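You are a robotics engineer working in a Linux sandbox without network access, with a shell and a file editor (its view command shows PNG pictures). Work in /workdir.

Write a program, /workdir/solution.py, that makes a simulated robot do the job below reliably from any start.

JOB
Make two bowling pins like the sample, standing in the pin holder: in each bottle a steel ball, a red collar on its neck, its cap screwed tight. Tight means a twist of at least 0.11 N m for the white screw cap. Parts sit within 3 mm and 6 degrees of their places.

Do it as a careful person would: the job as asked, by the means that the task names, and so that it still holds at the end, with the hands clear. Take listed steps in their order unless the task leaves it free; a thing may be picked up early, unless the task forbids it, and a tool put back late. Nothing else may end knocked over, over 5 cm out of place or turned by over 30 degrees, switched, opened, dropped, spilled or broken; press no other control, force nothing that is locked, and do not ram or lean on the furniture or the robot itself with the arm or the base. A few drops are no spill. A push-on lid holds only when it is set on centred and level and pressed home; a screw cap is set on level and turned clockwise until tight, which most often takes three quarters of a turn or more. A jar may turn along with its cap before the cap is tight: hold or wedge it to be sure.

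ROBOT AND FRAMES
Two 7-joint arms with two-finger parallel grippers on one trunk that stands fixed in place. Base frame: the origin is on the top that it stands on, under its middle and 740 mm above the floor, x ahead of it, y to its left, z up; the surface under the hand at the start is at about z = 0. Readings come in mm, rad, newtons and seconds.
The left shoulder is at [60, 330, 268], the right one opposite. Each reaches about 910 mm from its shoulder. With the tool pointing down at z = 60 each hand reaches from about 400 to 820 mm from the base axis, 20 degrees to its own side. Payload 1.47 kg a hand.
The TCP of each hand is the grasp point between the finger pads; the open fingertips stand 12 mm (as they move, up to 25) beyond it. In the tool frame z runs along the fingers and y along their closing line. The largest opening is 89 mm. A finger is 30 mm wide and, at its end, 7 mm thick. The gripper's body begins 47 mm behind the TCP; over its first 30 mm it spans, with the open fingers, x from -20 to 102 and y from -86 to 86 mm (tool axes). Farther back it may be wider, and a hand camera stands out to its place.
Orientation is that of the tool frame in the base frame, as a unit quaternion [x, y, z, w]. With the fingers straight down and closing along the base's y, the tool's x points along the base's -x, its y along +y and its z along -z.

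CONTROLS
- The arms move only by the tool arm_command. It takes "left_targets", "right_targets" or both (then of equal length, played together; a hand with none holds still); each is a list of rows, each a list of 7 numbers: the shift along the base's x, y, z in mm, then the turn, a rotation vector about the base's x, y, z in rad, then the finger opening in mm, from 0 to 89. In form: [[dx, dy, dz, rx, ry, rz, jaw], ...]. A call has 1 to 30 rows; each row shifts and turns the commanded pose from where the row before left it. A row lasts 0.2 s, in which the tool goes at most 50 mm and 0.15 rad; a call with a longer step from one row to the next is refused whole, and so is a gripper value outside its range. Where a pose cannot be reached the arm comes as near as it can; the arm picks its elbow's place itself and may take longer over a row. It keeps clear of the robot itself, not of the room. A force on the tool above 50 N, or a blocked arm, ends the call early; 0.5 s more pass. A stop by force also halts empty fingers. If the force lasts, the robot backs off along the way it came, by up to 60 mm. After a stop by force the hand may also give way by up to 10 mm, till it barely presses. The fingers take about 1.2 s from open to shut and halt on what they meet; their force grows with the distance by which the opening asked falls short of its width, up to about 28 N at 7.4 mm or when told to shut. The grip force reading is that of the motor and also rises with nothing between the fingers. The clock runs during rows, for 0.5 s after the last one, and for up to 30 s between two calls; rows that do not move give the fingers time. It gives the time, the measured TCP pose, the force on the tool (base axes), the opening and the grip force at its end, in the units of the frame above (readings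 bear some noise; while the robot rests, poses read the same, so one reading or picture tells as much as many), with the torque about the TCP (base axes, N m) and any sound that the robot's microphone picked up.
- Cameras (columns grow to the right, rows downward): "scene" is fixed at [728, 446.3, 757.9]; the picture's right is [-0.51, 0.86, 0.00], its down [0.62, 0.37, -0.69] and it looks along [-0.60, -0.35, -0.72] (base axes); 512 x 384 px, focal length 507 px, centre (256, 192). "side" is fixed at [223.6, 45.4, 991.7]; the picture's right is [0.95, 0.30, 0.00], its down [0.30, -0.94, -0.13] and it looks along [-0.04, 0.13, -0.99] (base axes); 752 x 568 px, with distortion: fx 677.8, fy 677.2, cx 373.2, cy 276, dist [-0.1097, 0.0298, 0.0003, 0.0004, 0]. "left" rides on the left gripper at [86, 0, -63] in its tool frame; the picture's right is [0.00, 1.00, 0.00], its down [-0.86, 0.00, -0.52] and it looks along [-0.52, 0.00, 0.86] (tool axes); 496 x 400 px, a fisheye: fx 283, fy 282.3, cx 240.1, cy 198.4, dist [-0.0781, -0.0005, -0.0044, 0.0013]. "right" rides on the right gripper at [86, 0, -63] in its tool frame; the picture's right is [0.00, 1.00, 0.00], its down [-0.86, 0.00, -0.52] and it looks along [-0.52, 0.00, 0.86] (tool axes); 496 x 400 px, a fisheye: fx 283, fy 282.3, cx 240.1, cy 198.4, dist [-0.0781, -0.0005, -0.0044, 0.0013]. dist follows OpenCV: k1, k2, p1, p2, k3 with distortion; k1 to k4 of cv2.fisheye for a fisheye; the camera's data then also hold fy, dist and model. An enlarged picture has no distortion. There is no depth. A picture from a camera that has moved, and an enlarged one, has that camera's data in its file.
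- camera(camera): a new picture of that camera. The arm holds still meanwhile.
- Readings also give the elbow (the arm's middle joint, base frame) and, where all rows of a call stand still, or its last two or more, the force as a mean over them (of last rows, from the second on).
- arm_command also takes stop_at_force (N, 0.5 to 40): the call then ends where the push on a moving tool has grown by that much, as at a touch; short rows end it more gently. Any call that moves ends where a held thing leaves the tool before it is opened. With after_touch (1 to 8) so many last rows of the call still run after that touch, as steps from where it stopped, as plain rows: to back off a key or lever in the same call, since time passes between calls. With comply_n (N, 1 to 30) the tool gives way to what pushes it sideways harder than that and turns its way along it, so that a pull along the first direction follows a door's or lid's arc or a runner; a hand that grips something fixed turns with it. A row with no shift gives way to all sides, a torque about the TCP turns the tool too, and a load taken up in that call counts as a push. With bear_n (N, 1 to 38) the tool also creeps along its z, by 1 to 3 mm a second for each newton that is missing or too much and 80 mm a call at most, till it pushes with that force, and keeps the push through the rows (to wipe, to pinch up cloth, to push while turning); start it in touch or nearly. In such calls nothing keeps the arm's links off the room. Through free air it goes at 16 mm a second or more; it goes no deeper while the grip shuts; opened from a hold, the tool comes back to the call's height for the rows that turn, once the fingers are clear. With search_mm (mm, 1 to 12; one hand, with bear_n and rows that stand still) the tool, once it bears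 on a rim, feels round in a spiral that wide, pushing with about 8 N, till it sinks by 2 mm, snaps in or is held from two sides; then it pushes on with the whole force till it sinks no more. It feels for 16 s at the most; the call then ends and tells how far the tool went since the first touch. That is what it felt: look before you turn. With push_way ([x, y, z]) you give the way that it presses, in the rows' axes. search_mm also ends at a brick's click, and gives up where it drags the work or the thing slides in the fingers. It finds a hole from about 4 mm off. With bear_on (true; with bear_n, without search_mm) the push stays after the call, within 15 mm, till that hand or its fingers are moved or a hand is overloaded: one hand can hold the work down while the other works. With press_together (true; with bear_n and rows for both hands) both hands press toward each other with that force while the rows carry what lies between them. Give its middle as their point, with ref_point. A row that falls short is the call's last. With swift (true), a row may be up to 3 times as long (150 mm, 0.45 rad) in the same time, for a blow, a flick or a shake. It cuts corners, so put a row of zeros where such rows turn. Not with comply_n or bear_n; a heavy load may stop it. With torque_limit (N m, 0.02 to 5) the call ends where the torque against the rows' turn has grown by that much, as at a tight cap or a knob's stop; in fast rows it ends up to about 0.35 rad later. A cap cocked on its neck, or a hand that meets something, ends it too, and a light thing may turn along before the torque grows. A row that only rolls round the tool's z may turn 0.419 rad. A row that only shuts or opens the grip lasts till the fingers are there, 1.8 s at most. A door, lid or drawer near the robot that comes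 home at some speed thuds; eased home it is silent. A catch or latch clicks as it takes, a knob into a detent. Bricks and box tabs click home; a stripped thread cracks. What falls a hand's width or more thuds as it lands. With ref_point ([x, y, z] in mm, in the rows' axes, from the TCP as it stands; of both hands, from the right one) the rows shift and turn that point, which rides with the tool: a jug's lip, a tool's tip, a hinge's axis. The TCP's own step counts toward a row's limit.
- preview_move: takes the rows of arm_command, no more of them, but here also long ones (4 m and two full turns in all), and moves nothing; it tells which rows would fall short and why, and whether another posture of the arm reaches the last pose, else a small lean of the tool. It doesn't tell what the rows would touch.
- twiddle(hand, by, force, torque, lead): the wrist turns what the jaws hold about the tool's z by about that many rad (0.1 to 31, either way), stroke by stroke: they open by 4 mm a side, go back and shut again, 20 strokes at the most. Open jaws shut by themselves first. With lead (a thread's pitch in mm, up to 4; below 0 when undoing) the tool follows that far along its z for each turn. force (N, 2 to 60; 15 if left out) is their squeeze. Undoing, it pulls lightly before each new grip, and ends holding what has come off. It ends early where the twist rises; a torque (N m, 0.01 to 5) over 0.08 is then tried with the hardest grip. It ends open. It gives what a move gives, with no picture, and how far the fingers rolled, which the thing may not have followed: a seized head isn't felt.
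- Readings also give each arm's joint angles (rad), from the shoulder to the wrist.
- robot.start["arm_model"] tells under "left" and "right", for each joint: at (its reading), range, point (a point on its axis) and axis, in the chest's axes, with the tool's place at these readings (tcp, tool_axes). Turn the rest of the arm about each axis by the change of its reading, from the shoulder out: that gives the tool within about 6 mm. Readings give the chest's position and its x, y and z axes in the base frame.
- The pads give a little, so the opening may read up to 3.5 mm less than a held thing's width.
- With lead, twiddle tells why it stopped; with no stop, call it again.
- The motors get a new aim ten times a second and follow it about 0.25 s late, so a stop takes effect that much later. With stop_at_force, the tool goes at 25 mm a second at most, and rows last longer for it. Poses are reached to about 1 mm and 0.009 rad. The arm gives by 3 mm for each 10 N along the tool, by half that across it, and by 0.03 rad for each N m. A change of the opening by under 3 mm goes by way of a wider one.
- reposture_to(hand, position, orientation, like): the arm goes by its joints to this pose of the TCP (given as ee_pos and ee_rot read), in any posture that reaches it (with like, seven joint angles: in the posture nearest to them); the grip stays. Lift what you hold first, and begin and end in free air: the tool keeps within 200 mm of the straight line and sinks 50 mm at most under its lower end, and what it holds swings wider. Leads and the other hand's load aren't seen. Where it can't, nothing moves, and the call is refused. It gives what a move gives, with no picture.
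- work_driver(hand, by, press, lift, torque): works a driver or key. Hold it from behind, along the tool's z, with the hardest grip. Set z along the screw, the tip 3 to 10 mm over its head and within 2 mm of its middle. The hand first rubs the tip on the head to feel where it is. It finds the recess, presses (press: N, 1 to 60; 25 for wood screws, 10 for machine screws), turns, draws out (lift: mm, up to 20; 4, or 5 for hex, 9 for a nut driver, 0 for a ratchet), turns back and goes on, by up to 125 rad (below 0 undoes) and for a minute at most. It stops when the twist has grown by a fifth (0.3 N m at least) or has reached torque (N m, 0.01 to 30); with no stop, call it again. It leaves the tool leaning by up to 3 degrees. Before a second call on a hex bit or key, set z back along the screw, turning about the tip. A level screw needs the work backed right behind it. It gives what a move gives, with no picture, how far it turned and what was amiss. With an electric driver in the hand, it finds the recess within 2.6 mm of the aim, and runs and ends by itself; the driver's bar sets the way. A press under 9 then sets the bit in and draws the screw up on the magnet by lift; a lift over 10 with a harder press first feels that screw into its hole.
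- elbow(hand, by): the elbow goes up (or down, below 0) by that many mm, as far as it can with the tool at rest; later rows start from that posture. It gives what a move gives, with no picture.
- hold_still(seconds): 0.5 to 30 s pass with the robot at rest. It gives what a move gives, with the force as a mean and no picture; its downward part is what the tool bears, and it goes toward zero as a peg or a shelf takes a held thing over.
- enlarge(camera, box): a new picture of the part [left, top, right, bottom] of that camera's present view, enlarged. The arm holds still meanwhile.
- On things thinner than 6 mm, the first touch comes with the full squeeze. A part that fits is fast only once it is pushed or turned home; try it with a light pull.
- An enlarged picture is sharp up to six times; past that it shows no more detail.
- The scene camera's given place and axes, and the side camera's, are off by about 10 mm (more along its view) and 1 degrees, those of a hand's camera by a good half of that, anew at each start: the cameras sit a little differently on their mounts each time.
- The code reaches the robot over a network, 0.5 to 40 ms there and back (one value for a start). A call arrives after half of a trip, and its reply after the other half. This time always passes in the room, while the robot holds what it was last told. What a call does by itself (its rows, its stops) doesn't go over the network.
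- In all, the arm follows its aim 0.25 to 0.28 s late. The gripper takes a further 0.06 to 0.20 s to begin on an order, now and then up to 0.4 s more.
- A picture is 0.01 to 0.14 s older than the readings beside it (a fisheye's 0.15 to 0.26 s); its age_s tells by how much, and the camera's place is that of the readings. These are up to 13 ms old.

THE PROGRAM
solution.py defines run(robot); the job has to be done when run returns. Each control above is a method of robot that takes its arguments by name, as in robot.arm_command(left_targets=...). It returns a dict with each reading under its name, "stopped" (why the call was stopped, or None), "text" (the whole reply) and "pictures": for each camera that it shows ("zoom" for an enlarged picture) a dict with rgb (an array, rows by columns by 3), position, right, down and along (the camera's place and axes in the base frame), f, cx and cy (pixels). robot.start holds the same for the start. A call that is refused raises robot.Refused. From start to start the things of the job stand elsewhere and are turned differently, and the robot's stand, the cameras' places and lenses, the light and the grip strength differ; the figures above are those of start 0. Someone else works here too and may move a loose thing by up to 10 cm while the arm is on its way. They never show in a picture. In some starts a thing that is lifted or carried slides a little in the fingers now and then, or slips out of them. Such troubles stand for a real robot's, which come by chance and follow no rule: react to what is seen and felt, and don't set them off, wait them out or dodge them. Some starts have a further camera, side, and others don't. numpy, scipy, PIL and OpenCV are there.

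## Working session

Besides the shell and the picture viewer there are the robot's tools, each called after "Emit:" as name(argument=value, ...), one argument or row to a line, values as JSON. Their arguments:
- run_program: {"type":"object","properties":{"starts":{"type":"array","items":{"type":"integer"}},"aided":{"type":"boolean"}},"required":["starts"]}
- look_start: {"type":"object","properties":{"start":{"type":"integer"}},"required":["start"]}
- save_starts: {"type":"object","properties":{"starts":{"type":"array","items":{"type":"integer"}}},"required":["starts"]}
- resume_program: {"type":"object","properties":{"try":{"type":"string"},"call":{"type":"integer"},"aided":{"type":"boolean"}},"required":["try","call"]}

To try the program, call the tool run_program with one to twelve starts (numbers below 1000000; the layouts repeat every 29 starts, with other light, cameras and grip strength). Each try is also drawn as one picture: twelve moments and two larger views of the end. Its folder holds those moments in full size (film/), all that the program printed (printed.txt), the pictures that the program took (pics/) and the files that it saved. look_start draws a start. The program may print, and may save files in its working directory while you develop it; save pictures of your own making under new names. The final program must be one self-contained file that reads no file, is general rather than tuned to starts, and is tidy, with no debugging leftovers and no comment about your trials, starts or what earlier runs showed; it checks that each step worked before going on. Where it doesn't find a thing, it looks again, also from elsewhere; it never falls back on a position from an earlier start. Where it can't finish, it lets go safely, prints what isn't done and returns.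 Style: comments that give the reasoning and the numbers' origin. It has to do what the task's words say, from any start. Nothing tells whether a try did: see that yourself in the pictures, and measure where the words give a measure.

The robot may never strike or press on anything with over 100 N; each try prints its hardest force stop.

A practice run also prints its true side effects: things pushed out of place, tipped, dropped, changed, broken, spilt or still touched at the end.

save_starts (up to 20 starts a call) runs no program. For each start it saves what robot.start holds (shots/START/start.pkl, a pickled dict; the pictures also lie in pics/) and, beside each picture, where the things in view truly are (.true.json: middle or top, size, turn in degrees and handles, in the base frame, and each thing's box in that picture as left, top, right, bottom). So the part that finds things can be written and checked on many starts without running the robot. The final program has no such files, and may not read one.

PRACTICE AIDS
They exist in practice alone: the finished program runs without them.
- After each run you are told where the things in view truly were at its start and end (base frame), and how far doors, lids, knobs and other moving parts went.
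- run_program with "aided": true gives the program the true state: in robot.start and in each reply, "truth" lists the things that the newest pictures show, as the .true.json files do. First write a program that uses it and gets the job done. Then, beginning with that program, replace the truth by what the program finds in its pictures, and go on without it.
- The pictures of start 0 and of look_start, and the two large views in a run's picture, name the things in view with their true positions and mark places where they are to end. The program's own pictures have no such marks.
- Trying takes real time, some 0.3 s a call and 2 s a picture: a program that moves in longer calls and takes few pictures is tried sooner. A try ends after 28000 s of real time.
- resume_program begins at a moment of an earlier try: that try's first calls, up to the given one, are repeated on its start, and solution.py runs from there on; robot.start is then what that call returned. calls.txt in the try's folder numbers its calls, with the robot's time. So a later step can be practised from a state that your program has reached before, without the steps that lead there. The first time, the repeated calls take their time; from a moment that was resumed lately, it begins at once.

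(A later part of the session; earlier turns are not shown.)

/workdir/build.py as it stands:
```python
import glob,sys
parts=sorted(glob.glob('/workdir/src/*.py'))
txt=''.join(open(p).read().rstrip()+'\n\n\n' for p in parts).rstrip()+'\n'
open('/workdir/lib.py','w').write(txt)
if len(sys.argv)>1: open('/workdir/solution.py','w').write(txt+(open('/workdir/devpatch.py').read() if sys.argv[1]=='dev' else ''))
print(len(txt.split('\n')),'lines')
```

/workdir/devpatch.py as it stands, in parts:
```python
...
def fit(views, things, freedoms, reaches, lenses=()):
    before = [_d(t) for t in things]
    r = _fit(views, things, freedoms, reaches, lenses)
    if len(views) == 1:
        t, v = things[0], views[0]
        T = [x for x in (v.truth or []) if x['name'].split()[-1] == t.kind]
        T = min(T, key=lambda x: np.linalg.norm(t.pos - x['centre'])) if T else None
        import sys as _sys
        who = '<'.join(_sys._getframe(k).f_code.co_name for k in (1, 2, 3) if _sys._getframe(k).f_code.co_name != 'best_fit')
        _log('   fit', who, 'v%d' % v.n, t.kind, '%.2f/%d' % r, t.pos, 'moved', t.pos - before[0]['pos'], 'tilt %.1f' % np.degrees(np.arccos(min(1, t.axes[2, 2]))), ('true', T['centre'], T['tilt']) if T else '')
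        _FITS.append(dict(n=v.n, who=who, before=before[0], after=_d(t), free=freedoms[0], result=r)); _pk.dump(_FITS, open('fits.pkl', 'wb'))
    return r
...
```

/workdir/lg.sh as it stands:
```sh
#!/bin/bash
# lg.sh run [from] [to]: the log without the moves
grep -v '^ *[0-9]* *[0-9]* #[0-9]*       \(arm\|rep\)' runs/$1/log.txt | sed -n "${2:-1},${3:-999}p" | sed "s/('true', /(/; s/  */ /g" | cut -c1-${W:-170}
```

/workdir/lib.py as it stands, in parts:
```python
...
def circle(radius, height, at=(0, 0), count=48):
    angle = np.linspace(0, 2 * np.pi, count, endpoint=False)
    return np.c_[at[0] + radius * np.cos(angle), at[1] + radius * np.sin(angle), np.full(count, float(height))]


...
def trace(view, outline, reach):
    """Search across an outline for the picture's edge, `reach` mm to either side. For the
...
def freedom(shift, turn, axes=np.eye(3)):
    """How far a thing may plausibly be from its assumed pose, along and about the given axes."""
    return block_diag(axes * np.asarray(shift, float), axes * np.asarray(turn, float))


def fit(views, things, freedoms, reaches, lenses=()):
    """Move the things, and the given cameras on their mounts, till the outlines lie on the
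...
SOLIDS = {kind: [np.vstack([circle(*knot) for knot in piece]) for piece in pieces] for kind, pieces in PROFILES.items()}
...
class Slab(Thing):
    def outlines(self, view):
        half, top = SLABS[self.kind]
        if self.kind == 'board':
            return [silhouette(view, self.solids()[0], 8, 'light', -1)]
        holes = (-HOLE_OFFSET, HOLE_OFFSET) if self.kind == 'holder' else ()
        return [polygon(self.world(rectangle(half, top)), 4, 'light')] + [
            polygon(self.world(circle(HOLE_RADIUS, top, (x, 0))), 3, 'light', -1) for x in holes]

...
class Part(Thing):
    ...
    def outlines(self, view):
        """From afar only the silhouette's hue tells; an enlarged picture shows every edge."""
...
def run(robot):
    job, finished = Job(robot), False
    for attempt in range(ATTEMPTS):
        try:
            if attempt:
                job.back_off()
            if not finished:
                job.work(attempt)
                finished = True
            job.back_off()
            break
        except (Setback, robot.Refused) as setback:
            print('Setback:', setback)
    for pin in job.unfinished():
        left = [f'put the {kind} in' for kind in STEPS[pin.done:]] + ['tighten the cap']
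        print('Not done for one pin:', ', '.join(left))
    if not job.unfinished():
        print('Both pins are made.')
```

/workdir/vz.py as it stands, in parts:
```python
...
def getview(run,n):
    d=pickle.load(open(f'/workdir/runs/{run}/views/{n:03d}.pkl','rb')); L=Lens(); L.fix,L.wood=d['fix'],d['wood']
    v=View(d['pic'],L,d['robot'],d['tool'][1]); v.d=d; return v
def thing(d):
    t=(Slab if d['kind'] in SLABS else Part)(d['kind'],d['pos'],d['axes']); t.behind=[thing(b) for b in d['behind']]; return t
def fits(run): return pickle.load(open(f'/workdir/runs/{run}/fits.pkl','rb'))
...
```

```bash
cd /workdir; (OMP_NUM_THREADS=1 python3 dry.py $(seq 0 2 28) > /tmp/d0.txt 2>&1 &  OMP_NUM_THREADS=1 python3 dry.py $(seq 1 2 28) > /tmp/d1.txt 2>&1; wait); cat /tmp/d0.txt /tmp/d1.txt | tr '\n' ' ' | sed "s/Both pins are made./ok/g; s/'//g; s/  */ /g; s/s \([0-9]*\):/s\n\1:/g" | cut -c1-250
```

```text
0: ok {rep: 44, arm: 187, pic: 30} 37s
2: ok {rep: 43, arm: 189, pic: 30} 35s
4: ok {rep: 45, arm: 190, pic: 30} 40s
6: ok {rep: 47, arm: 181, pic: 30} 37s
8: ok {rep: 48, arm: 188, pic: 30} 36s
10: ok {rep: 44, arm: 189, pic: 30} 39s
12: ok {rep: 50, arm: 202, pic: 30} 41s
14: ok {rep: 45, arm: 192, pic: 30} 44s
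16: ok {rep: 47, arm: 189, pic: 30} 39s
18: ok {rep: 48, arm: 186, pic: 30} 36s
20: aside cap ok {rep: 50, arm: 194, pic: 31} 39s
22: ok {rep: 50, arm: 192, pic: 30} 43s
24: ok {rep: 45, arm: 181, pic: 30} 34s
26: ok {rep: 47, arm: 187, pic: 30} 39s
28: ok {rep: 53, arm: 199, pic: 30} 38s
1: ok {rep: 46, arm: 185, pic: 30} 39s
3: ok {rep: 46, arm: 179, pic: 30} 38s
5: ok {rep: 44, arm: 187, pic: 30} 34s
7: ok {rep: 43, arm: 186, pic: 30} 36s
9: ok {rep: 44, arm: 182, pic: 30} 35s
11: ok {rep: 57, arm: 184, pic: 30} 41s
13: ok {rep: 48, arm: 185, pic: 30} 41s
15: ok {rep: 45, arm: 180, pic: 30} 39s
17: ok {rep: 42, arm: 183, pic: 30} 40s
19: ok {rep: 51, arm: 183, pic: 30} 41s
21: ok {rep: 48, arm: 190, pic: 30} 40s
23: ok {rep: 43, arm: 188, pic: 30} 42s
25: ok {rep: 48, arm: 183, pic: 30} 32s
27: ok {rep: 50, arm: 191, pic: 30} 42s 
```

```bash
cd /workdir; touch EMPTY; rm -f STOP; python3 build.py dev
```

```text
1703 lines
```

Emit:
run_program(
  starts=[0,12,8,3],
  aided=true,
)

```text
start 0: the program ran to its end; ended at 525 s after 296 calls; force stops 0; side effects: none; picture: runs/029_start0/film.png
truly, at the start (base frame, mm): empty white bottle middle [165.0, 276.0, 56.0], turned 17.0 degrees; steel ball middle [282.0, 435.0, 8.0], turned 57.0 degrees; red collar middle [421.0, 133.0, 9.0], turned -120.0 degrees; empty white bottle middle [149.0, 149.0, 56.0], turned 64.0 degrees; steel ball middle [317.0, 404.0, 14.0], turned -59.0 degrees; red collar middle [400.0, 259.0, 11.0], turned 12.0 degrees; white screw cap middle [298.0, 42.0, 16.0], turned -175.0 degrees; white screw cap middle [348.0, -55.0, 16.0], turned -148.0 degrees; pin work board middle [310.0, 160.0, 73.0], turned 90.0 degrees; red t-shirt middle [348.0, 580.0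, 22.0]; pin holder middle [270.0, 160.0, 15.0], turned 90.0 degrees; green long-sleeved shirt middle [319.0, -251.0, 26.0]; folded t-shirt middle [89.0, 550.0, 31.0], turned 91.0 degrees; folded t-shirt middle [90.0, 558.0, 10.0], turned 89.0 degrees
truly, at the end (base frame, mm): empty white bottle middle [267.0, 205.0, 68.0], turned -2.0 degrees; steel ball middle [267.0, 205.0, 24.0], turned 5.0 degrees; red collar middle [270.0, 119.0, 101.0], turned -127.0 degrees; empty white bottle middle [271.0, 119.0, 68.0], turned 64.0 degrees; steel ball middle [271.0, 119.0, 24.0], turned -95.0 degrees; red collar middle [267.0, 205.0, 101.0], turned 22.0 degrees; white screw cap middle [267.0, 205.0, 122.0], turned -144.0 degrees; white screw cap middle [271.0, 119.0, 122.0], turned -165.0 degrees; pin holder middle [269.0, 161.0, 15.0], turned 91.0 degrees; pin work board middle [310.0, 160.0, 73.0], turned 90.0 degrees; red t-shirt middle [348.0, 580.0, 22.0]; folded t-shirt middle [89.0, 550.0, 31.0], turned 91.0 degrees; folded t-shirt middle [90.0, 558.0, 10.0], turned 89.0 degrees
Setback: the fingers met something on their way to the bottle
Setback: the fingers met something on their way to the bottle
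Setback: the right hand did not get hold of the cap
Setback: the cap does not sit in its place
Not done for one pin: tighten the cap
Not done for one pin: put the cap in, tighten the cap

start 12: the program ran to its end; ended at 1436 s after 1152 calls; force stops 0; side effects: big pin1 is still touched; pin lid2 is still touched; pressed on wally+ with the arm or base; picture: runs/029_start12/film.png
truly, at the start (base frame, mm): empty white bottle middle [117.0, 111.0, 56.0], turned -165.0 degrees; steel ball middle [225.0, 475.0, 14.0], turned 85.0 degrees; red collar middle [31.0, 464.0, 5.0], turned -146.0 degrees; empty white bottle middle [84.0, 216.0, 56.0], turned -154.0 degrees; steel ball middle [258.0, 584.0, 8.0], turned 2.0 degrees; red collar middle [113.0, 407.0, 5.0], turned -95.0 degrees; white screw cap middle [379.0, 388.0, 10.0], turned 10.0 degrees; white screw cap middle [326.0, 239.0, 16.0], turned 13.0 degrees; folded t-shirt middle [39.0, 700.0, 31.0], turned 91.0 degrees; green long-sleeved shirt middle [269.0, -101.0, 26.0]; folded t-shirt middle [40.0, 708.0, 10.0], turned 89.0 degrees; pin work board middle [260.0, 310.0, 73.0], turned 90.0 degrees; red t-shirt middle [298.0, 730.0, 22.0]; pin holder middle [220.0, 310.0, 15.0], turned 90.0 degrees
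truly, at the end (base frame, mm): empty white bottle middle [263.0, 271.0, 70.0], turned 101.0 degrees; steel ball middle [262.0, 263.0, 26.0], turned -174.0 degrees; red collar middle [236.0, 344.0, 101.0], turned 70.0 degrees; empty white bottle middle [236.0, 345.0, 68.0], turned -142.0 degrees; steel ball middle [236.0, 345.0, 24.0], turned -152.0 degrees; red collar middle [264.0, 278.0, 102.0], turned -130.0 degrees; white screw cap middle [236.0, 345.0, 122.0], turned 68.0 degrees; white screw cap middle [263.0, 280.0, 119.0], turned 169.0 degrees; pin work board middle [261.0, 310.0, 73.0], turned 90.0 degrees; pin holder middle [249.0, 304.0, 15.0], turned 107.0 degrees; green long-sleeved shirt middle [269.0, -101.0, 26.0]
Setback: the left hand fell short: out of reach
Setback: the right hand did not get hold of the cap
Setback: the cap did not get tight
Setback: the right hand did not get hold of the cap
Not done for one pin: tighten the cap
Not done for one pin: tighten the cap

start 8: the program ran to its end; ended at 432 s after 270 calls; force stops 1, the hardest at 50 N; side effects: pin collar1 is still touched; pin lid2 is still touched; picture: runs/029_start8/film.png
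truly, at the start (base frame, mm): empty white bottle middle [471.0, 98.0, 19.0], turned 97.0 degrees; steel ball middle [147.0, 167.0, 8.0], turned -159.0 degrees; red collar middle [447.0, 133.0, 5.0], turned 109.0 degrees; empty white bottle middle [324.0, -22.0, 62.0], turned -174.0 degrees; steel ball middle [296.0, 378.0, 14.0], turned 177.0 degrees; red collar middle [400.0, 262.0, 11.0], turned 152.0 degrees; white screw cap middle [289.0, 429.0, 10.0], turned 113.0 degrees; white screw cap middle [132.0, 191.0, 10.0], turned -112.0 degrees; pin work board middle [310.0, 160.0, 73.0], turned 90.0 degrees; pin holder middle [270.0, 160.0, 15.0], turned 90.0 degrees; red t-shirt middle [348.0, 580.0, 22.0]; green long-sleeved shirt middle [319.0, -251.0, 26.0]; folded t-shirt middle [89.0, 550.0, 31.0], turned 91.0 degrees; folded t-shirt middle [90.0, 558.0, 10.0], turned 89.0 degrees
truly, at the end (base frame, mm): empty white bottle middle [270.0, 204.0, 68.0], turned -52.0 degrees; steel ball middle [378.0, 125.0, 17.0], turned -150.0 degrees; red collar middle [378.0, 126.0, 95.0], turned 116.0 degrees; empty white bottle middle [378.0, 125.0, 62.0], turned -177.0 degrees; steel ball middle [270.0, 204.0, 24.0], turned -166.0 degrees; red collar middle [270.0, 203.0, 101.0], turned 162.0 degrees; white screw cap middle [289.0, 429.0, 10.0], turned 113.0 degrees; white screw cap middle [379.0, 125.0, 117.0], turned -116.0 degrees; pin work board middle [310.0, 160.0, 73.0], turned 90.0 degrees; pin holder middle [270.0, 160.0, 15.0], turned 90.0 degrees; green long-sleeved shirt middle [319.0, -251.0, 26.0]
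Setback: the cap does not sit in its place
Setback: the bottle is no longer where it was seen
Setback: no free way for the left arm
Setback: the left arm was stopped on its way: stopped (left hand): the force on the tool passed its limit at 50 N (the readings are from after the stop); the commanded pose is now the measured one
Not done for one pin: put the bottle in, put the ball in, put the collar in, put the cap in, tighten the cap
Not done for one pin: put the cap in, tighten the cap

start 3: the program ran to its end; ended at 462 s after 284 calls; force stops 2, the hardest at 58 N; side effects: pin lid1 is still touched; picture: runs/029_start3/film.png
truly, at the start (base frame, mm): empty white bottle middle [403.0, 145.0, 56.0], turned -33.0 degrees; steel ball middle [275.0, 322.0, 24.0], turned 157.0 degrees; red collar middle [265.0, 310.0, 11.0], turned 90.0 degrees; empty white bottle middle [416.0, 240.0, 56.0], turned -29.0 degrees; steel ball middle [319.0, 102.0, 14.0], turned 108.0 degrees; red collar middle [363.0, 328.0, 10.0], turned 77.0 degrees; white screw cap middle [325.0, 10.0, 16.0], turned -15.0 degrees; white screw cap middle [96.0, 141.0, 10.0], turned 164.0 degrees; red t-shirt middle [298.0, 530.0, 22.0]; pin work board middle [260.0, 110.0, 73.0], turned 90.0 degrees; pin holder middle [220.0, 110.0, 15.0], turned 90.0 degrees
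truly, at the end (base frame, mm): empty white bottle middle [347.0, 121.0, 63.0], turned -4.0 degrees; steel ball middle [220.0, 154.0, 24.0], turned -12.0 degrees; red collar middle [348.0, 121.0, 96.0], turned 137.0 degrees; empty white bottle middle [220.0, 154.0, 68.0], turned -57.0 degrees; steel ball middle [346.0, 120.0, 18.0], turned 170.0 degrees; red collar middle [219.0, 154.0, 101.0], turned 96.0 degrees; white screw cap middle [339.0, 100.0, 130.0], turned -128.0 degrees; white screw cap middle [96.0, 141.0, 10.0], turned 164.0 degrees; pin work board middle [260.0, 110.0, 73.0], turned 90.0 degrees; pin holder middle [221.0, 110.0, 15.0], turned 90.0 degrees; green long-sleeved shirt middle [269.0, -301.0, 26.0]; red t-shirt middle [298.0, 530.0, 22.0]
Setback: the cap does not sit in its place
Setback: the bottle is no longer where it was seen
Setback: the left arm was stopped on its way: stopped (left hand): the force on the tool passed its limit at 55 N (the readings are from after the stop); the commanded pose is now the measured one
Setback: the left arm was stopped on its way: stopped (left hand): the force on the tool passed its limit at 58 N (the readings are from after the stop); the commanded pose is now the measured one
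Not done for one pin: put the bottle in, put the ball in, put the collar in, put the cap in, tighten the cap
Not done for one pin: put the cap in, tighten the cap
```

```bash
cd /workdir; W=150 ./lg.sh 029_start8 | grep -v 'measure<\|locate<' | tail -48
```

```text
 521 250 #147 fit fit<aim v26 collar 0.98/202 [269.3 201.3 161.9] moved [-0.5 -0.8 0.5] tilt 0.2 ([270.0, 202.0, 161.0], 0)
 521 250 #147 fit fit<locate v26 bottle 1.00/295 [268.6 203.1 68. ] moved [-1.3 0.9 0. ] tilt 0.0 ([270.0, 204.0, 68.0], 0)
 521 250 #147 hook right pin1:2 
 592 270 #161 is_home pin1:2 collar right
 596 270 #162 fit fit<inspect v27 collar 1.00/65 [268.7 202.2 101.6] moved [ 0.1 -0.9 0.6] tilt 0.5 ([270.0, 203.0, 101.0], 0)
 596 270 #162 advance pin-1:3
 601 270 #162 take right lean 0 open 51 cost 0.0 ('cap', [131.0, 190.0, 10.0])
 650 290 #173 fit_in right pin-1:3
 661 293 #175 fit fit<aim v29 cap 0.93/108 [268. 117.6 167.7] moved [-1.5 -0.3 1.8] tilt 0.3 ([268.0, 118.0, 166.0], 0)
 662 293 #175 fit fit<locate v29 bottle 1.00/241 [269.9 117.2 68. ] moved [-0. 0.1 0. ] tilt 0.0 ([269.0, 118.0, 68.0], 0)
 662 293 #175 hook right pin-1:3 
 718 309 #186 is_home pin-1:3 cap right
 721 309 #187 fit fit<inspect v30 cap 0.88/167 [269.6 117.5 125.6] moved [-0.3 0.2 8.1] tilt 3.5 ([271.0, 117.0, 122.0], 0)
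 721 309 #187 SETBACK in advance the cap does not sit in its place
 721 309 #187 back_off
 727 313 #188 survey 0.45
 804 340 #207 found [('cap', [289.0, 428.0, 10.0], 0)] [3, 3] [269.9 159.4 0. ]
 804 340 #207 advance pin-1:3
 804 340 #207 is_home pin-1:3 cap
 818 350 #210 fit fit<inspect v39 cap 0.81/167 [273.5 117.1 124.6] moved [3.5 0.6 7.1] tilt 5.3 ([271.0, 117.0, 122.0], 0)
 820 350 #210 take left lean 0 open 51 cost 0.1 ('cap', [273.0, 117.0, 125.0])
 848 367 #219 fit_in left pin-1:3
 856 369 #221 fit fit<aim v41 cap 0.92/113 [270.3 117.5 164.8] moved [ 0.2 1.2 -1.2] tilt 4.7 ([271.0, 117.0, 164.0], 5)
 856 369 #221 fit fit<locate v41 bottle 0.16/244 [271.1 118. 68. ] moved [1.2 1.5 0. ] tilt 0.0 ([275.0, 118.0, 110.0], 5)
 856 369 #221 SETBACK in fit_in the bottle is no longer where it was seen
 856 369 #221 SETBACK in advance the bottle is no longer where it was seen
 856 369 #221 back_off
 859 369 #222 REFUSED reposture_to it found no way there; nothing moved [-2.7 0.1 2. 1.9 0. 1.2 -1.8] from [ 0.8 -0.6 0. 2.7 0. 1. -1.8]
 868 372 #224 REFUSED reposture_to it found no way there; nothing moved [-2.7 0.1 2. 1.9 0. 1.2 -1.8] from [-0.9 -0.2 0.9 2.3 -0. 1.1 -1.8]
 878 376 #226 survey -0.45
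 933 393 #237 REFUSED reposture_to it found no way there; nothing moved [-1.2 -1. 0.3 2.6 0.3 1.2 0.1] from [-2.5 0.1 1.9 1.9 -0. 1.2 -1.8]
 934 393 #238 REFUSED reposture_to it found no way there; nothing moved [-1.9 -0.5 1.1 2.3 0.1 1.2 -0.8] from [-2.5 0.1 1.9 1.9 -0. 1.2 -1.8]
 934 393 #239 REFUSED reposture_to it found no way there; nothing moved [-2.2 -0.2 1.5 2.1 0. 1.2 -1.3] from [-2.5 0.1 1.9 1.9 -0. 1.2 -1.8]
 935 393 #240 REFUSED reposture_to it found no way there; nothing moved [-1.2 -1. 0.3 2.6 0.3 1.2 0.1] from [-2.5 0.1 1.9 1.9 -0. 1.2 -1.8]
 936 393 #241 REFUSED reposture_to it found no way there; nothing moved [-1.9 -0.5 1.1 2.3 0.1 1.2 -0.8] from [-2.5 0.1 1.9 1.9 -0. 1.2 -1.8]
 936 393 #242 REFUSED reposture_to it found no way there; nothing moved [-2.2 -0.2 1.5 2.1 0. 1.2 -1.3] from [-2.5 0.1 1.9 1.9 -0. 1.2 -1.8]
 937 393 #243 REFUSED reposture_to it found no way there; nothing moved [-1.2 -1. 0.3 2.6 0.3 1.2 0.1] from [-2.5 0.1 1.9 1.9 -0. 1.2 -1.8]
 938 393 #244 REFUSED reposture_to it found no way there; nothing moved [-1.9 -0.5 1.1 2.3 0.1 1.2 -0.8] from [-2.5 0.1 1.9 1.9 -0. 1.2 -1.8]
 938 393 #245 REFUSED reposture_to it found no way there; nothing moved [-2.2 -0.2 1.5 2.1 0. 1.2 -1.3] from [-2.5 0.1 1.9 1.9 -0. 1.2 -1.8]
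 938 393 #245 SETBACK in survey no free way for the left arm
 938 393 #245 back_off
 940 394 #246 survey 0.0
 998 409 #257 REFUSED reposture_to it found no way there; nothing moved [-0.4 -0.4 -0. 2.3 -0.1 1.4 -0.4] from [-2.5 0.1 1.9 1.9 -0. 1.2 -1.7]
 999 409 #258 REFUSED reposture_to it found no way there; nothing moved [-1.5 -0.2 0.9 2.1 -0.1 1.4 -1.1] from [-2.5 0.1 1.9 1.9 -0. 1.2 -1.7]
1095 424 #269 found [('cap', [289.0, 428.0, 10.0], 0)] [0, 3] [270. 159.4 0. ]
1095 424 #269 set_aside left
1125 432 #270 SETBACK in set_aside the left arm was stopped on its way: stopped (left hand): the force on the tool passed its limit at 50 N (the readi
1125 432 #270 END
```

```bash
cd /workdir; for r in 0 12 8 3; do grep -h ' fit ' runs/029_start$r/log.txt | grep -v 'measure<' | grep ' cap ' | sed "s/('true', /(/; s/  */ /g; s/^ [0-9]* [0-9]* //; s/<[a-z_<]*//" | cut -c1-125 | awk '!s[$4]++ || 1' | head -9; echo; done
```

```text
1038 469 #259 fit fit v57 cap 0.94/95 [266.9 118.1 165.3] moved [-1.3 0.2 -0.4] tilt 0.2 ([267.0, 118.0, 165.0], 0)
1096 482 #270 fit fit v58 cap 0.90/167 [269.9 119.3 124.7] moved [-0.7 0.9 7.2] tilt 5.3 ([271.0, 119.0, 122.0], 0)
1166 507 #283 fit fit v60 cap 0.84/101 [267.3 204.6 167. ] moved [0.3 0.8 1.2] tilt 0.6 ([267.0, 205.0, 166.0], 0)
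1221 524 #296 fit fit v61 cap 0.91/167 [267.4 205.2 125.3] moved [-0.8 1.1 7.8] tilt 4.7 ([267.0, 205.0, 122.0], 0)

#228 fit fit v38 cap 0.92/99 [219.5 266.5 166.4] moved [-0.3 -0.6 0.6] tilt 0.2 ([220.0, 267.0, 166.0], 0)
#241 fit fit v39 cap 0.89/167 [220. 268.1 124.7] moved [0.5 0.8 7.2] tilt 4.8 ([220.0, 269.0, 122.0], 0)
#254 fit fit v41 cap 0.88/125 [218.2 352. 165.7] moved [ 1.9 -1.4 0.4] tilt 0.6 ([217.0, 354.0, 165.0], 0)
1006 438 #266 fit fit v42 cap 0.73/169 [220. 351.6 123.5] moved [ 0.6 -0.2 6. ] tilt 0.5 ([218.0, 353.0, 122.0], 0)
1006 438 #266 fit fit v42 cap 0.74/169 [220. 351.6 123.5] moved [ 0.6 -0.2 0.7] tilt 0.5 ([218.0, 353.0, 122.0], 0)
1006 438 #266 fit fit v42 cap 0.74/169 [220. 351.6 123.5] moved [ 0.6 -0.2 -4.6] tilt 0.6 ([218.0, 353.0, 122.0], 0)
1006 438 #266 fit fit v42 cap 0.38/167 [220.2 352.1 134.5] moved [0.8 0.3 1. ] tilt 7.9 ([218.0, 353.0, 122.0], 0)
1089 460 #277 fit fit v44 cap 0.83/167 [219.6 267.4 124.2] moved [ 0.5 -1.5 6.7] tilt 4.8 ([220.0, 269.0, 122.0], 0)
2516 803 #540 fit fit v54 cap 0.86/167 [243. 263.5 121.5] moved [ 1.3 -4. 4. ] tilt 5.7 ([242.0, 267.0, 118.0], 0)

#175 fit fit v29 cap 0.93/108 [268. 117.6 167.7] moved [-1.5 -0.3 1.8] tilt 0.3 ([268.0, 118.0, 166.0], 0)
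#187 fit fit v30 cap 0.88/167 [269.6 117.5 125.6] moved [-0.3 0.2 8.1] tilt 3.5 ([271.0, 117.0, 122.0], 0)
#210 fit fit v39 cap 0.81/167 [273.5 117.1 124.6] moved [3.5 0.6 7.1] tilt 5.3 ([271.0, 117.0, 122.0], 0)
#221 fit fit v41 cap 0.92/113 [270.3 117.5 164.8] moved [ 0.2 1.2 -1.2] tilt 4.7 ([271.0, 117.0, 164.0], 5)

#177 fit fit v30 cap 0.93/107 [220.9 66.8 166.2] moved [-0.7 0.2 0.7] tilt 0.8 ([220.0, 67.0, 165.0], 0)
#190 fit fit v31 cap 0.93/167 [221.2 67.9 125.8] moved [0.3 0.1 8.3] tilt 5.3 ([222.0, 68.0, 122.0], 0)
#214 fit fit v40 cap 0.81/167 [224.2 68.4 125.7] moved [2.6 1.5 8.2] tilt 5.4 ([222.0, 68.0, 122.0], 0)
#225 fit fit v42 cap 0.89/115 [220.4 67.5 163.7] moved [-1.4 0.9 -1.8] tilt 6.1 ([220.0, 67.0, 161.0], 5)
```

```bash
cd /workdir; python3 vz.py 3 029_start8:29,30,39 029_start12:42,54,38
```

```text
[(496, 496, 3), (496, 496, 3), (496, 496, 3), (496, 496, 3), (496, 496, 3), (496, 496, 3)]
```

View /workdir/v/m.png

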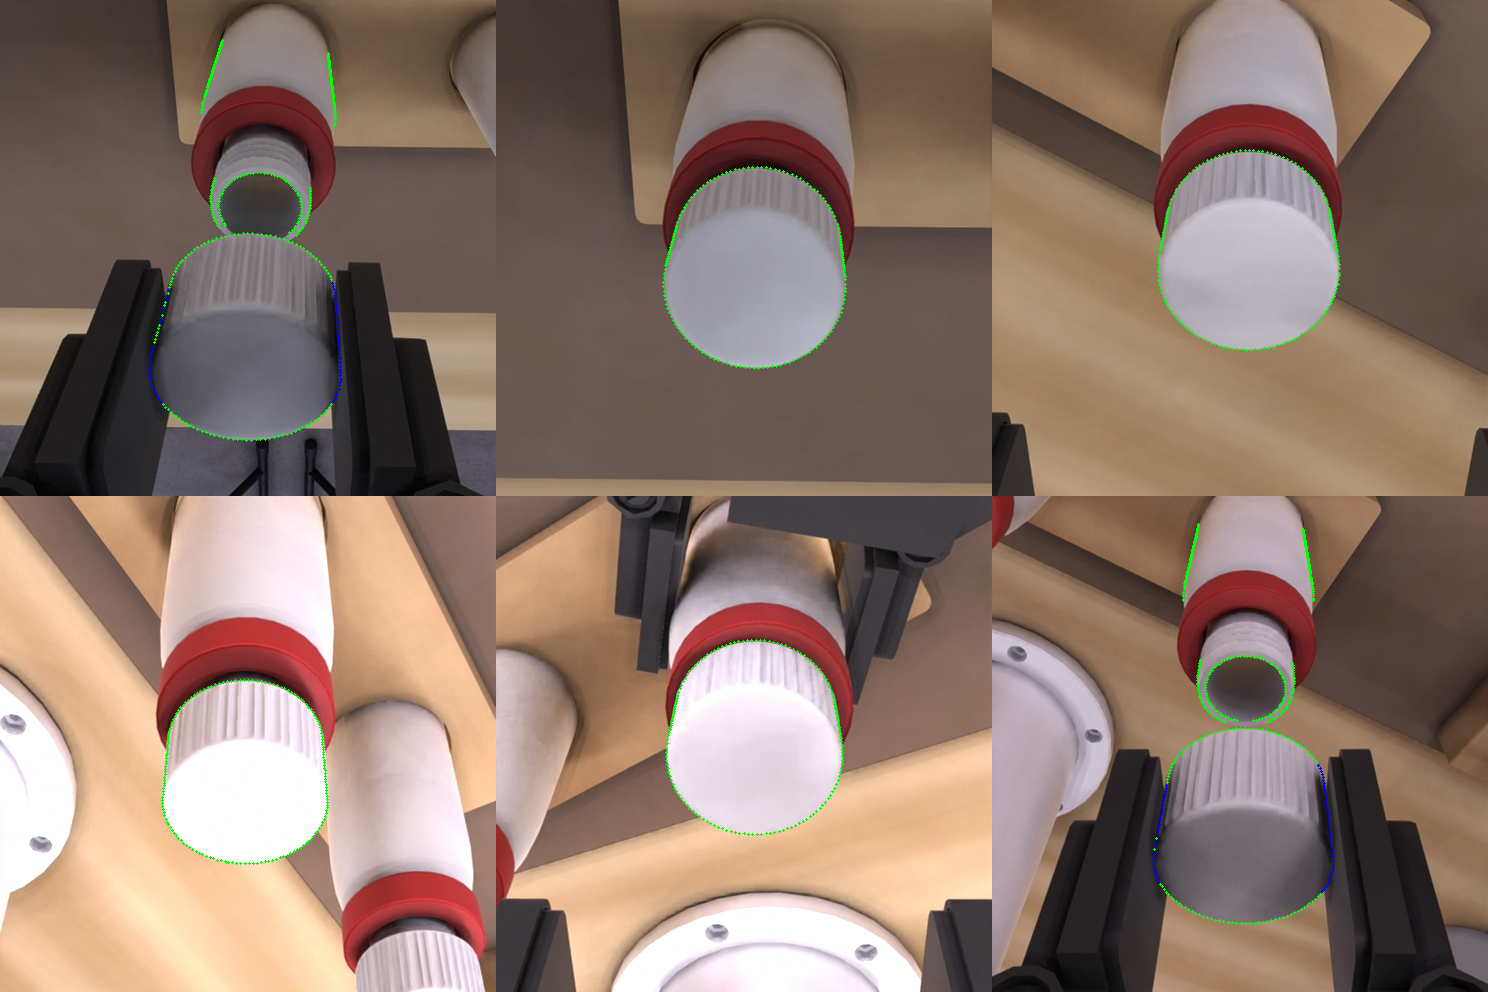

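```bash
cd /workdir; sed -i 's/for k in (1, 2, 3) if _sys._getframe(k).f_code.co_name != .best_fit.)/for k in (1, 2, 3) if _sys._getframe(k).f_code.co_name != "best_fit")/' devpatch.py; grep -n "who =" devpatch.py; cat > t15.py <<'EOF'
from vz import *
import lib
from scipy.optimize import minimize
runs=['029_start0','029_start12','029_start3','029_start8']
data=[]
for run in runs:
    seen=set()
    for f in fits(run):
        t=thing(f['after'])
        v=None
        if t.kind=='cap' and f['result'][0]>0.7 and f['n'] not in seen and t.pos[2]>100:
            seen.add(f['n']); v=getview(run,f['n'])
            if v.fisheye is not None: continue
            T=min((x for x in v.d['truth'] if x['name'].endswith('cap')),key=lambda x:np.linalg.norm(t.pos-x['centre']))
            if T['tilt']<2: data.append((v,f,np.array(T['centre'])))
def setp(Rb,Rt,bev,lo):
    lib.SOLIDS['cap'][:]=[np.vstack([circle(Rb,lo,count=96),circle(Rt,9.5-bev,count=96),circle(Rt-bev,9.5,count=96)])]
def ev(p,show=False,tilt=0.0):
    setp(*p); rows=[];ms=[];dz=[]
    for v,f,T in data:
        t=thing(f['after']); t.pos=t.pos+[0,0,T[2]-t.pos[2]]; t.axes=np.eye(3); fit([v],[t],[freedom([4,4,4],[tilt,tilt,0])],(2.5,1.5,0.8,0.5,0.4))
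        dz.append(np.r_[t.pos-T,np.degrees(t.tilt),T[2]])
        for k,o in enumerate(t.outlines(v)):
            p_,g,m,ok=trace(v,o,0.4)
            ms+=list(np.minimum(abs(m[ok]),1.5)**2)
    if show: print(np.round(dz,1).T)
    return np.sqrt(np.mean(ms)),np.mean(dz,0)[:4]
if __name__=='__main__':
  print(len(data))
  r=minimize(lambda p:(lambda e:e[0]+0.05*e[1][2]**2)(ev(p)),[15.5,15.5,0.7,-9.5],method='Nelder-Mead',options=dict(maxfev=110,initial_simplex=np.array([15.5,15.5,0.7,-9.5])+np.r_[np.zeros((1,4)),np.diag([.2,.2,.5,.4])]))
  print(r.x,ev(r.x,True)); print(ev(r.x,True,0.05))
EOF
time python3 t15.py
```

```text
51:        who = '<'.join(_sys._getframe(k).f_code.co_name for k in (1, 2, 3) if _sys._getframe(k).f_code.co_name != "best_fit")
17
[[  0.2   1.4   0.3   0.4  -0.7  -2.    1.1   1.3  -2.4  -1.2  -3.    1.5   1.8   0.1   0.5   0.7   0.7]
 [  0.2   0.4  -0.9  -2.3  -0.6  -2.   -2.1  -2.5  -1.2  -2.7  -0.   -0.1  -0.1   0.5  -0.4   0.3  -1. ]
 [  0.1  -1.5   0.5  -1.2   0.2  -1.    0.5   0.   -0.6  -0.1  -0.    0.6  -0.6   0.7   1.3  -0.1  -0.2]
 [  0.    0.    0.    0.    0.    0.    0.    0.    0.    0.    0.    0.    0.    0.    0.    0.    0. ]
 [165.  122.  166.  122.  166.  122.  165.  122.  122.  118.  118.  165.  122.  122.  166.  122.  122. ]]
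[15.88 15.83  1.14 -8.91] (np.float64(0.45861771911473465), array([ 0.02, -0.86, -0.08,  0.  ]))
[[  0.6   1.1   0.3   0.4  -1.1  -1.8   0.6   1.2  -2.2  -0.9  -2.8   1.7   1.5   0.3   0.7   0.5   0.9]
 [  0.1   0.3  -1.1  -1.9  -0.9  -1.9  -3.   -2.6  -1.2  -2.8  -0.1  -0.2  -0.1   0.5  -0.5   0.3  -0.9]
 [ -0.4  -1.1   0.2  -0.7  -0.3  -0.7  -0.2  -0.3  -0.5   0.3   0.2   0.3  -0.1   0.8   0.9   0.2  -0.1]
 [  1.9   2.4   2.    2.2   2.    2.5   1.7   2.9   2.5   3.    2.9   1.8   2.5   2.5   2.    1.5   2.7]
 [165.  122.  166.  122.  166.  122.  165.  122.  122.  118.  118.  165.  122.  122.  166.  122.  122. ]]
(np.float64(0.3826005995072204), array([ 0.05, -0.94, -0.09,  2.3 ]))
real	1m13.829s
user	1m12.812s
sys	0m0.274s
```

```bash
cd /workdir; cat > t19.py <<'EOF'
import t15; from t15 import *
def setp(r0,z0,r1,z1,r2,z2,r3):
    lib.SOLIDS['cap'][:]=[np.vstack([circle(r,z,count=96) for r,z in((r0,z0),(r1,z1),(r2,z2),(r3,9.5))])]
t15.setp=setp
x0=np.array([15.6,-9.2,15.88,-8,15.83,8.3,14.7])
r=minimize(lambda p:(lambda e:e[0]+0.05*e[1][2]**2+0.03*e[1][3])(ev(p,tilt=0.05)),x0,method='Nelder-Mead',options=dict(maxfev=170,initial_simplex=x0+np.r_[np.zeros((1,7)),np.diag([-.4,-.3,.15,.8,.15,-.8,-.6])]))
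print(r.x,ev(r.x,True,0.05))
v,f,T=data[3]; t=thing(f['after']); t.pos[2]=T[2]; t.axes=np.eye(3); fit([v],[t],[freedom([4,4,4],[0,0,0])],(2.5,1.5,0.8,0.5,0.4))
p_,g,m,ok=trace(v,t.outlines(v)[0],0.4); print(np.round(((p_-t.pos)[:,2])[::4]).astype(int)); print(np.round(m[::4],1))
EOF
time python3 t19.py
```

```text
[[  0.7   0.9   0.3   0.4  -1.3  -1.6   0.6   1.2  -2.1  -0.7  -2.7   1.8   1.2   0.5   0.8   0.3   1. ]
 [  0.1   0.3  -1.2  -1.7  -1.   -1.8  -3.1  -2.7  -1.2  -2.9  -0.2  -0.1  -0.1   0.5  -0.5   0.3  -0.8]
 [ -0.3  -0.6   0.3  -0.1  -0.3  -0.2  -0.   -0.1  -0.1   0.8   0.6   0.5   0.4   1.3   1.1   0.6   0.3]
 [  0.5   2.5   0.6   2.5   0.5   2.7   0.6   1.6   2.6   3.2   3.1   0.3   2.6   3.    0.9   1.4   3. ]
 [165.  122.  166.  122.  166.  122.  165.  122.  122.  118.  118.  165.  122.  122.  166.  122.  122. ]]
[15.7  -9.53 15.97 -7.67 15.69  8.4  14.69] (np.float64(0.298002344612445), array([ 0.08, -0.95,  0.25,  1.86]))
[  8   8   8   8   8   8   8   8   8   8   8   8   8   8   8   8   8   5   2  -1  -5  -8  -8  -8 -10 -10 -10 -10 -10 -10 -10 -10 -10 -10  -9  -8  -8  -5  -2   1   4   7]
[ 0.3  0.2  0.3  0.1  0.1  0.1 -0.1 -0.1 -0.1  0.1  0.1  0.1  0.2  0.2  0.3  0.3 -1.  -0.9 -0.7 -0.5 -0.3  0.1  0.4  0.2  0.1  0.1  0.1  0.2  0.1  0.1  0.1  0.1  0.2
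  0.1  0.1  0.5  0.1 -0.2 -0.6 -0.5 -1.  -0.7]
real	1m42.400s
user	1m41.261s
sys	0m0.234s
```

```bash
cd /workdir; n=$(grep -n 'tighten pin' runs/029_start12/log.txt | head -1 | cut -d: -f1); sed -n "$n,+62p" runs/029_start12/log.txt | sed "s/  */ /g; s/^ *[0-9]* //; s/'//g" | cut -c1-165
```

```text
438 #266 tighten pin-1:4
441 #267 arm l 1 [228.6, 370.3, 226.6] F [-0.03, 0.03, -0.02] Tz 0.0 -0.02 w 61.5 q7 1.689 
446 #268 rep l 0 [288.5, 248.6, 97.8] F [0.4, 0.0, -0.2] Tz -0.01 0.0 w 61.5 q7 2.033 
446 #269 fit fit<locate v43 bottle 0.92/158 [219.1 268.9 68. ] moved [-0.4 1.6 0. ] tilt 0.0 (true, [220.0, 269.0, 68.0], 0)
447 #270 arm l 2 [277.3, 252.8, 71.4] F [0.8, -1.2, 0.3] Tz -0.04 -0.01 w 61.5 q7 2.058 
450 #271 arm l 12 {stop_at_force: 6.0} [231.6, 266.9, 59.2] F [-0.4, 0.1, 0.5] Tz -0.03 -0.01 w 61.5 q7 2.033 
451 #272 arm l 2 [231.6, 265.8, 59.3] F [0.6, 0.4, -1.0] Tz 0.01 0.03 w 61.5 q7 2.035 
453 #273 arm l 1 [231.7, 265.7, 59.4] F [-0.05, 0.0, 0.28] Tz 0.0 -0.03 w 38.6 q7 2.021 
454 #274 arm r 1 [417.4, -383.7, 330.5] F [0.02, -0.12, 0.31] Tz -0.01 -0.06 w 42.8 q7 0.798 
458 #275 rep r 0 [197.0, 179.7, 326.2] F [0.1, 0.3, 0.4] Tz -0.02 -0.01 w 42.8 q7 1.447 
460 #276 rep r 0 [219.1, 266.8, 206.2] F [-0.7, -0.1, 0.3] Tz 0.03 -0.02 w 42.8 q7 1.415 
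460 #277 fit fit<inspect v44 cap 0.83/167 [219.6 267.4 124.2] moved [ 0.5 -1.5 6.7] tilt 4.8 (true, [220.0, 269.0, 122.0], 0)
460 #277 screw (right, 0.0, (np.float64(1.7887902047863888), np.float64(3.9887902047863903))) pin-1:4
464 #278 arm r 16 {stop_at_force: 6.0} [219.5, 266.9, 142.5] F [0.9, -0.2, -0.2] Tz 0.04 0.0 w 42.8 q7 1.408 
465 #279 arm r 2 [219.7, 266.8, 141.0] F [0.2, 0.4, 0.4] Tz 0.02 -0.01 w 42.8 q7 1.408 
466 #280 arm r 2 [219.7, 266.9, 141.2] F [0.0, 0.1, -0.8] Tz 0.01 -0.01 w 42.8 q7 1.408 
467 #281 arm r 1 [218.8, 268.0, 141.7] F [0.07, 2.34, 0.19] Tz 0.08 0.01 w 30.9 q7 1.412 
470 #282 arm r 10 {bear_n: 4.0, torque_limit: 0.1} [219.9, 268.8, 141.0] F [-1.2, 1.8, 4.3] Tz -0.03 0.01 w 30.9 q7 2.527 
471 #283 arm r 1 [219.7, 268.9, 141.0] F [-0.05, 0.19, 0.03] Tz -0.02 0.01 w 42.8 q7 2.527 
475 #284 arm r 17 [218.5, 265.5, 138.8] F [-0.4, 0.2, 0.1] Tz 0.02 0.01 w 42.8 q7 0.501 
476 #285 arm r 2 [218.8, 266.5, 139.9] F [0.2, 0.4, -0.2] Tz 0.01 0.03 w 42.8 q7 0.503 
477 #286 arm r 2 [219.9, 267.2, 139.5] F [-0.6, -0.6, 0.9] Tz 0.01 0.0 w 42.8 q7 0.501 
479 #287 arm r 2 [219.8, 267.2, 139.3] F [0.2, -0.4, -0.1] Tz -0.02 -0.02 w 42.8 q7 0.501 
480 #288 arm r 2 [219.0, 267.7, 140.9] F [0.1, 0.7, 0.2] Tz -0.01 -0.02 w 42.8 q7 0.494 
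481 #289 arm r 2 [220.1, 267.5, 140.9] F [-0.8, 0.0, -0.3] Tz 0.01 0.01 w 42.8 q7 0.494 
482 #290 arm r 1 [219.4, 267.9, 141.3] F [-0.76, 0.91, 0.01] Tz 0.04 0.01 w 29.9 q7 0.492 
486 #291 arm r 17 {bear_n: 4.0, torque_limit: 0.1} [219.9, 268.4, 140.2] F [-1.7, 4.3, 3.9] Tz -0.01 0.02 w 29.9 q7 2.546 
488 #292 arm r 1 [219.7, 269.1, 140.2] F [-0.26, 0.41, -0.01] Tz 0.01 -0.03 w 43.1 q7 2.55 
492 #293 arm r 17 [219.5, 264.2, 137.6] F [-0.3, -0.4, 1.2] Tz 0.01 0.01 w 43.1 q7 0.508 
493 #294 arm r 2 [220.0, 266.1, 138.4] F [-0.5, 0.1, 0.4] Tz -0.01 -0.01 w 43.1 q7 0.51 
494 #295 arm r 2 [218.9, 267.2, 138.5] F [0.1, 0.0, -0.5] Tz 0.0 -0.04 w 43.1 q7 0.511 
495 #296 arm r 2 [219.5, 267.5, 139.6] F [-0.3, 0.3, 0.2] Tz -0.01 0.0 w 43.1 q7 0.51 
496 #297 arm r 1 [219.0, 268.0, 140.0] F [-0.5, 0.37, 0.19] Tz 0.01 -0.01 w 30.9 q7 0.51 
500 #298 arm r 17 {bear_n: 4.0, torque_limit: 0.1} [220.1, 269.0, 138.9] F [-1.4, 3.3, 3.9] Tz 0.04 0.04 w 30.9 q7 2.564 
502 #299 arm r 1 [219.6, 269.6, 138.9] F [-0.11, 0.82, 0.22] Tz -0.03 0.0 w 42.8 q7 2.566 
506 #300 arm r 17 [219.0, 263.7, 136.6] F [-0.3, 0.1, -1.3] Tz 0.0 -0.02 w 42.8 q7 0.527 
507 #301 arm r 2 [219.5, 266.8, 137.2] F [1.0, -0.4, 0.1] Tz -0.02 0.05 w 42.8 q7 0.529 
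508 #302 arm r 2 [219.3, 266.8, 138.5] F [-0.9, -0.3, 0.2] Tz 0.01 0.01 w 42.8 q7 0.529 
509 #303 arm r 2 [219.4, 266.7, 138.3] F [0.6, -0.4, -0.7] Tz -0.03 -0.02 w 42.8 q7 0.529 
510 #304 arm r 2 [219.3, 266.7, 138.4] F [0.3, 0.5, -0.8] Tz -0.01 0.0 w 42.8 q7 0.529 
510 #305 arm r 2 [219.6, 267.9, 137.0] F [-0.3, 0.2, 0.1] Tz 0.04 0.02 w 42.8 q7 0.529 
512 #306 arm r 1 [219.3, 268.2, 137.3] F [-0.52, 0.65, 0.38] Tz 0.02 0.05 w 30.4 q7 0.529 
516 #307 arm r 17 {bear_n: 4.0, torque_limit: 0.1} [220.2, 268.8, 136.4] F [-1.5, 1.7, 4.0] Tz 0.0 0.0 w 30.4 q7 2.583 
518 #308 arm r 1 [219.9, 269.3, 136.5] F [0.05, 0.48, 0.03] Tz -0.01 -0.04 w 43.3 q7 2.585 
522 #309 arm r 17 [219.5, 264.9, 132.6] F [-0.8, 0.0, 0.3] Tz -0.02 -0.01 w 43.3 q7 0.532 
523 #310 arm r 2 [219.4, 265.6, 136.0] F [-0.9, -1.0, 0.7] Tz 0.01 0.03 w 43.3 q7 0.534 
524 #311 arm r 2 [219.6, 267.0, 136.5] F [0.7, 0.4, -0.2] Tz -0.01 0.02 w 43.3 q7 0.534 
525 #312 arm r 1 [219.3, 267.5, 137.0] F [-0.83, 0.53, 0.0] Tz 0.02 0.07 w 30.7 q7 0.532 
528 #313 arm r 17 {bear_n: 4.0, torque_limit: 0.1} [219.5, 268.9, 136.5] F [-0.9, 0.9, 1.1] Tz 0.11 -0.13 w 30.7 q7 1.836 stopped in row 12 (right hand): the torque 
529 #314 arm r 7 {bear_n: 4.0, torque_limit: 0.1} [219.7, 269.1, 136.5] F [-0.2, -0.2, 1.3] Tz 0.14 -0.14 w 30.7 q7 1.895 stopped in row 2 (right hand): the torque g
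530 #315 arm r 7 {bear_n: 4.0, torque_limit: 0.1} [219.8, 269.2, 136.4] F [0.1, -0.2, -0.4] Tz 0.13 -0.16 w 30.7 q7 1.943 stopped in row 2 (right hand): the torque g
531 #316 arm r 6 {bear_n: 4.0, torque_limit: 0.1} [219.9, 269.2, 136.4] F [-0.2, -0.6, 1.7] Tz 0.17 -0.21 w 30.7 q7 1.99 stopped in row 2 (right hand): the torque gr
532 #317 arm r 6 {bear_n: 4.0, torque_limit: 0.1} [219.7, 269.3, 136.4] F [-0.3, 0.2, 0.8] Tz 0.21 -0.22 w 30.7 q7 2.033 stopped in row 2 (right hand): the torque gr
532 #318 arm r 6 {bear_n: 4.0, torque_limit: 0.1} [220.0, 269.3, 136.3] F [-1.2, -0.2, 1.7] Tz 0.12 -0.15 w 30.7 q7 2.065 stopped in row 2 (right hand): the torque g
533 #319 arm r 6 {bear_n: 4.0, torque_limit: 0.1} [219.9, 269.6, 136.0] F [-0.4, 0.3, -0.3] Tz 0.16 -0.18 w 30.7 q7 2.108 stopped in row 2 (right hand): the torque g
534 #320 arm r 5 {bear_n: 4.0, torque_limit: 0.1} [220.0, 269.7, 135.9] F [0.5, 0.4, 0.2] Tz 0.16 -0.24 w 30.3 q7 2.154 stopped in row 2 (right hand): the torque gre
535 #321 arm r 5 {bear_n: 4.0, torque_limit: 0.1} [220.1, 269.6, 135.9] F [-0.7, 0.6, 0.8] Tz 0.25 -0.19 w 30.3 q7 2.194 stopped in row 2 (right hand): the torque gr
536 #322 arm r 5 {bear_n: 4.0, torque_limit: 0.1} [220.2, 269.6, 135.8] F [-0.1, 0.6, 0.9] Tz 0.24 -0.2 w 30.3 q7 2.231 stopped in row 2 (right hand): the torque gre
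537 #323 arm r 4 {bear_n: 4.0, torque_limit: 0.1} [220.3, 269.8, 135.8] F [-0.9, -0.3, 0.8] Tz 0.06 -0.09 w 30.3 q7 2.279 stopped in row 2 (right hand): the torque g
538 #324 arm r 4 {bear_n: 4.0, torque_limit: 0.1} [220.5, 269.9, 135.6] F [-0.2, 0.7, 0.6] Tz 0.13 -0.15 w 30.2 q7 2.321 stopped in row 2 (right hand): the torque gr
539 #325 arm r 4 {bear_n: 4.0, torque_limit: 0.1} [220.4, 270.2, 135.6] F [-0.6, 1.7, 0.7] Tz 0.13 -0.09 w 30.2 q7 2.36 stopped in row 2 (right hand): the torque gre
540 #326 arm r 3 {bear_n: 4.0, torque_limit: 0.1} [220.3, 270.4, 135.5] F [-0.9, -0.4, 2.2] Tz 0.18 -0.21 w 30.2 q7 2.398 stopped in row 2 (right hand): the torque g
540 #327 arm r 3 {bear_n: 4.0, torque_limit: 0.1} [220.7, 270.9, 135.9] F [0.7, 1.7, 0.0] Tz 0.13 -0.12 w 30.8 q7 2.429 stopped in row 2 (right hand): the torque gre
```

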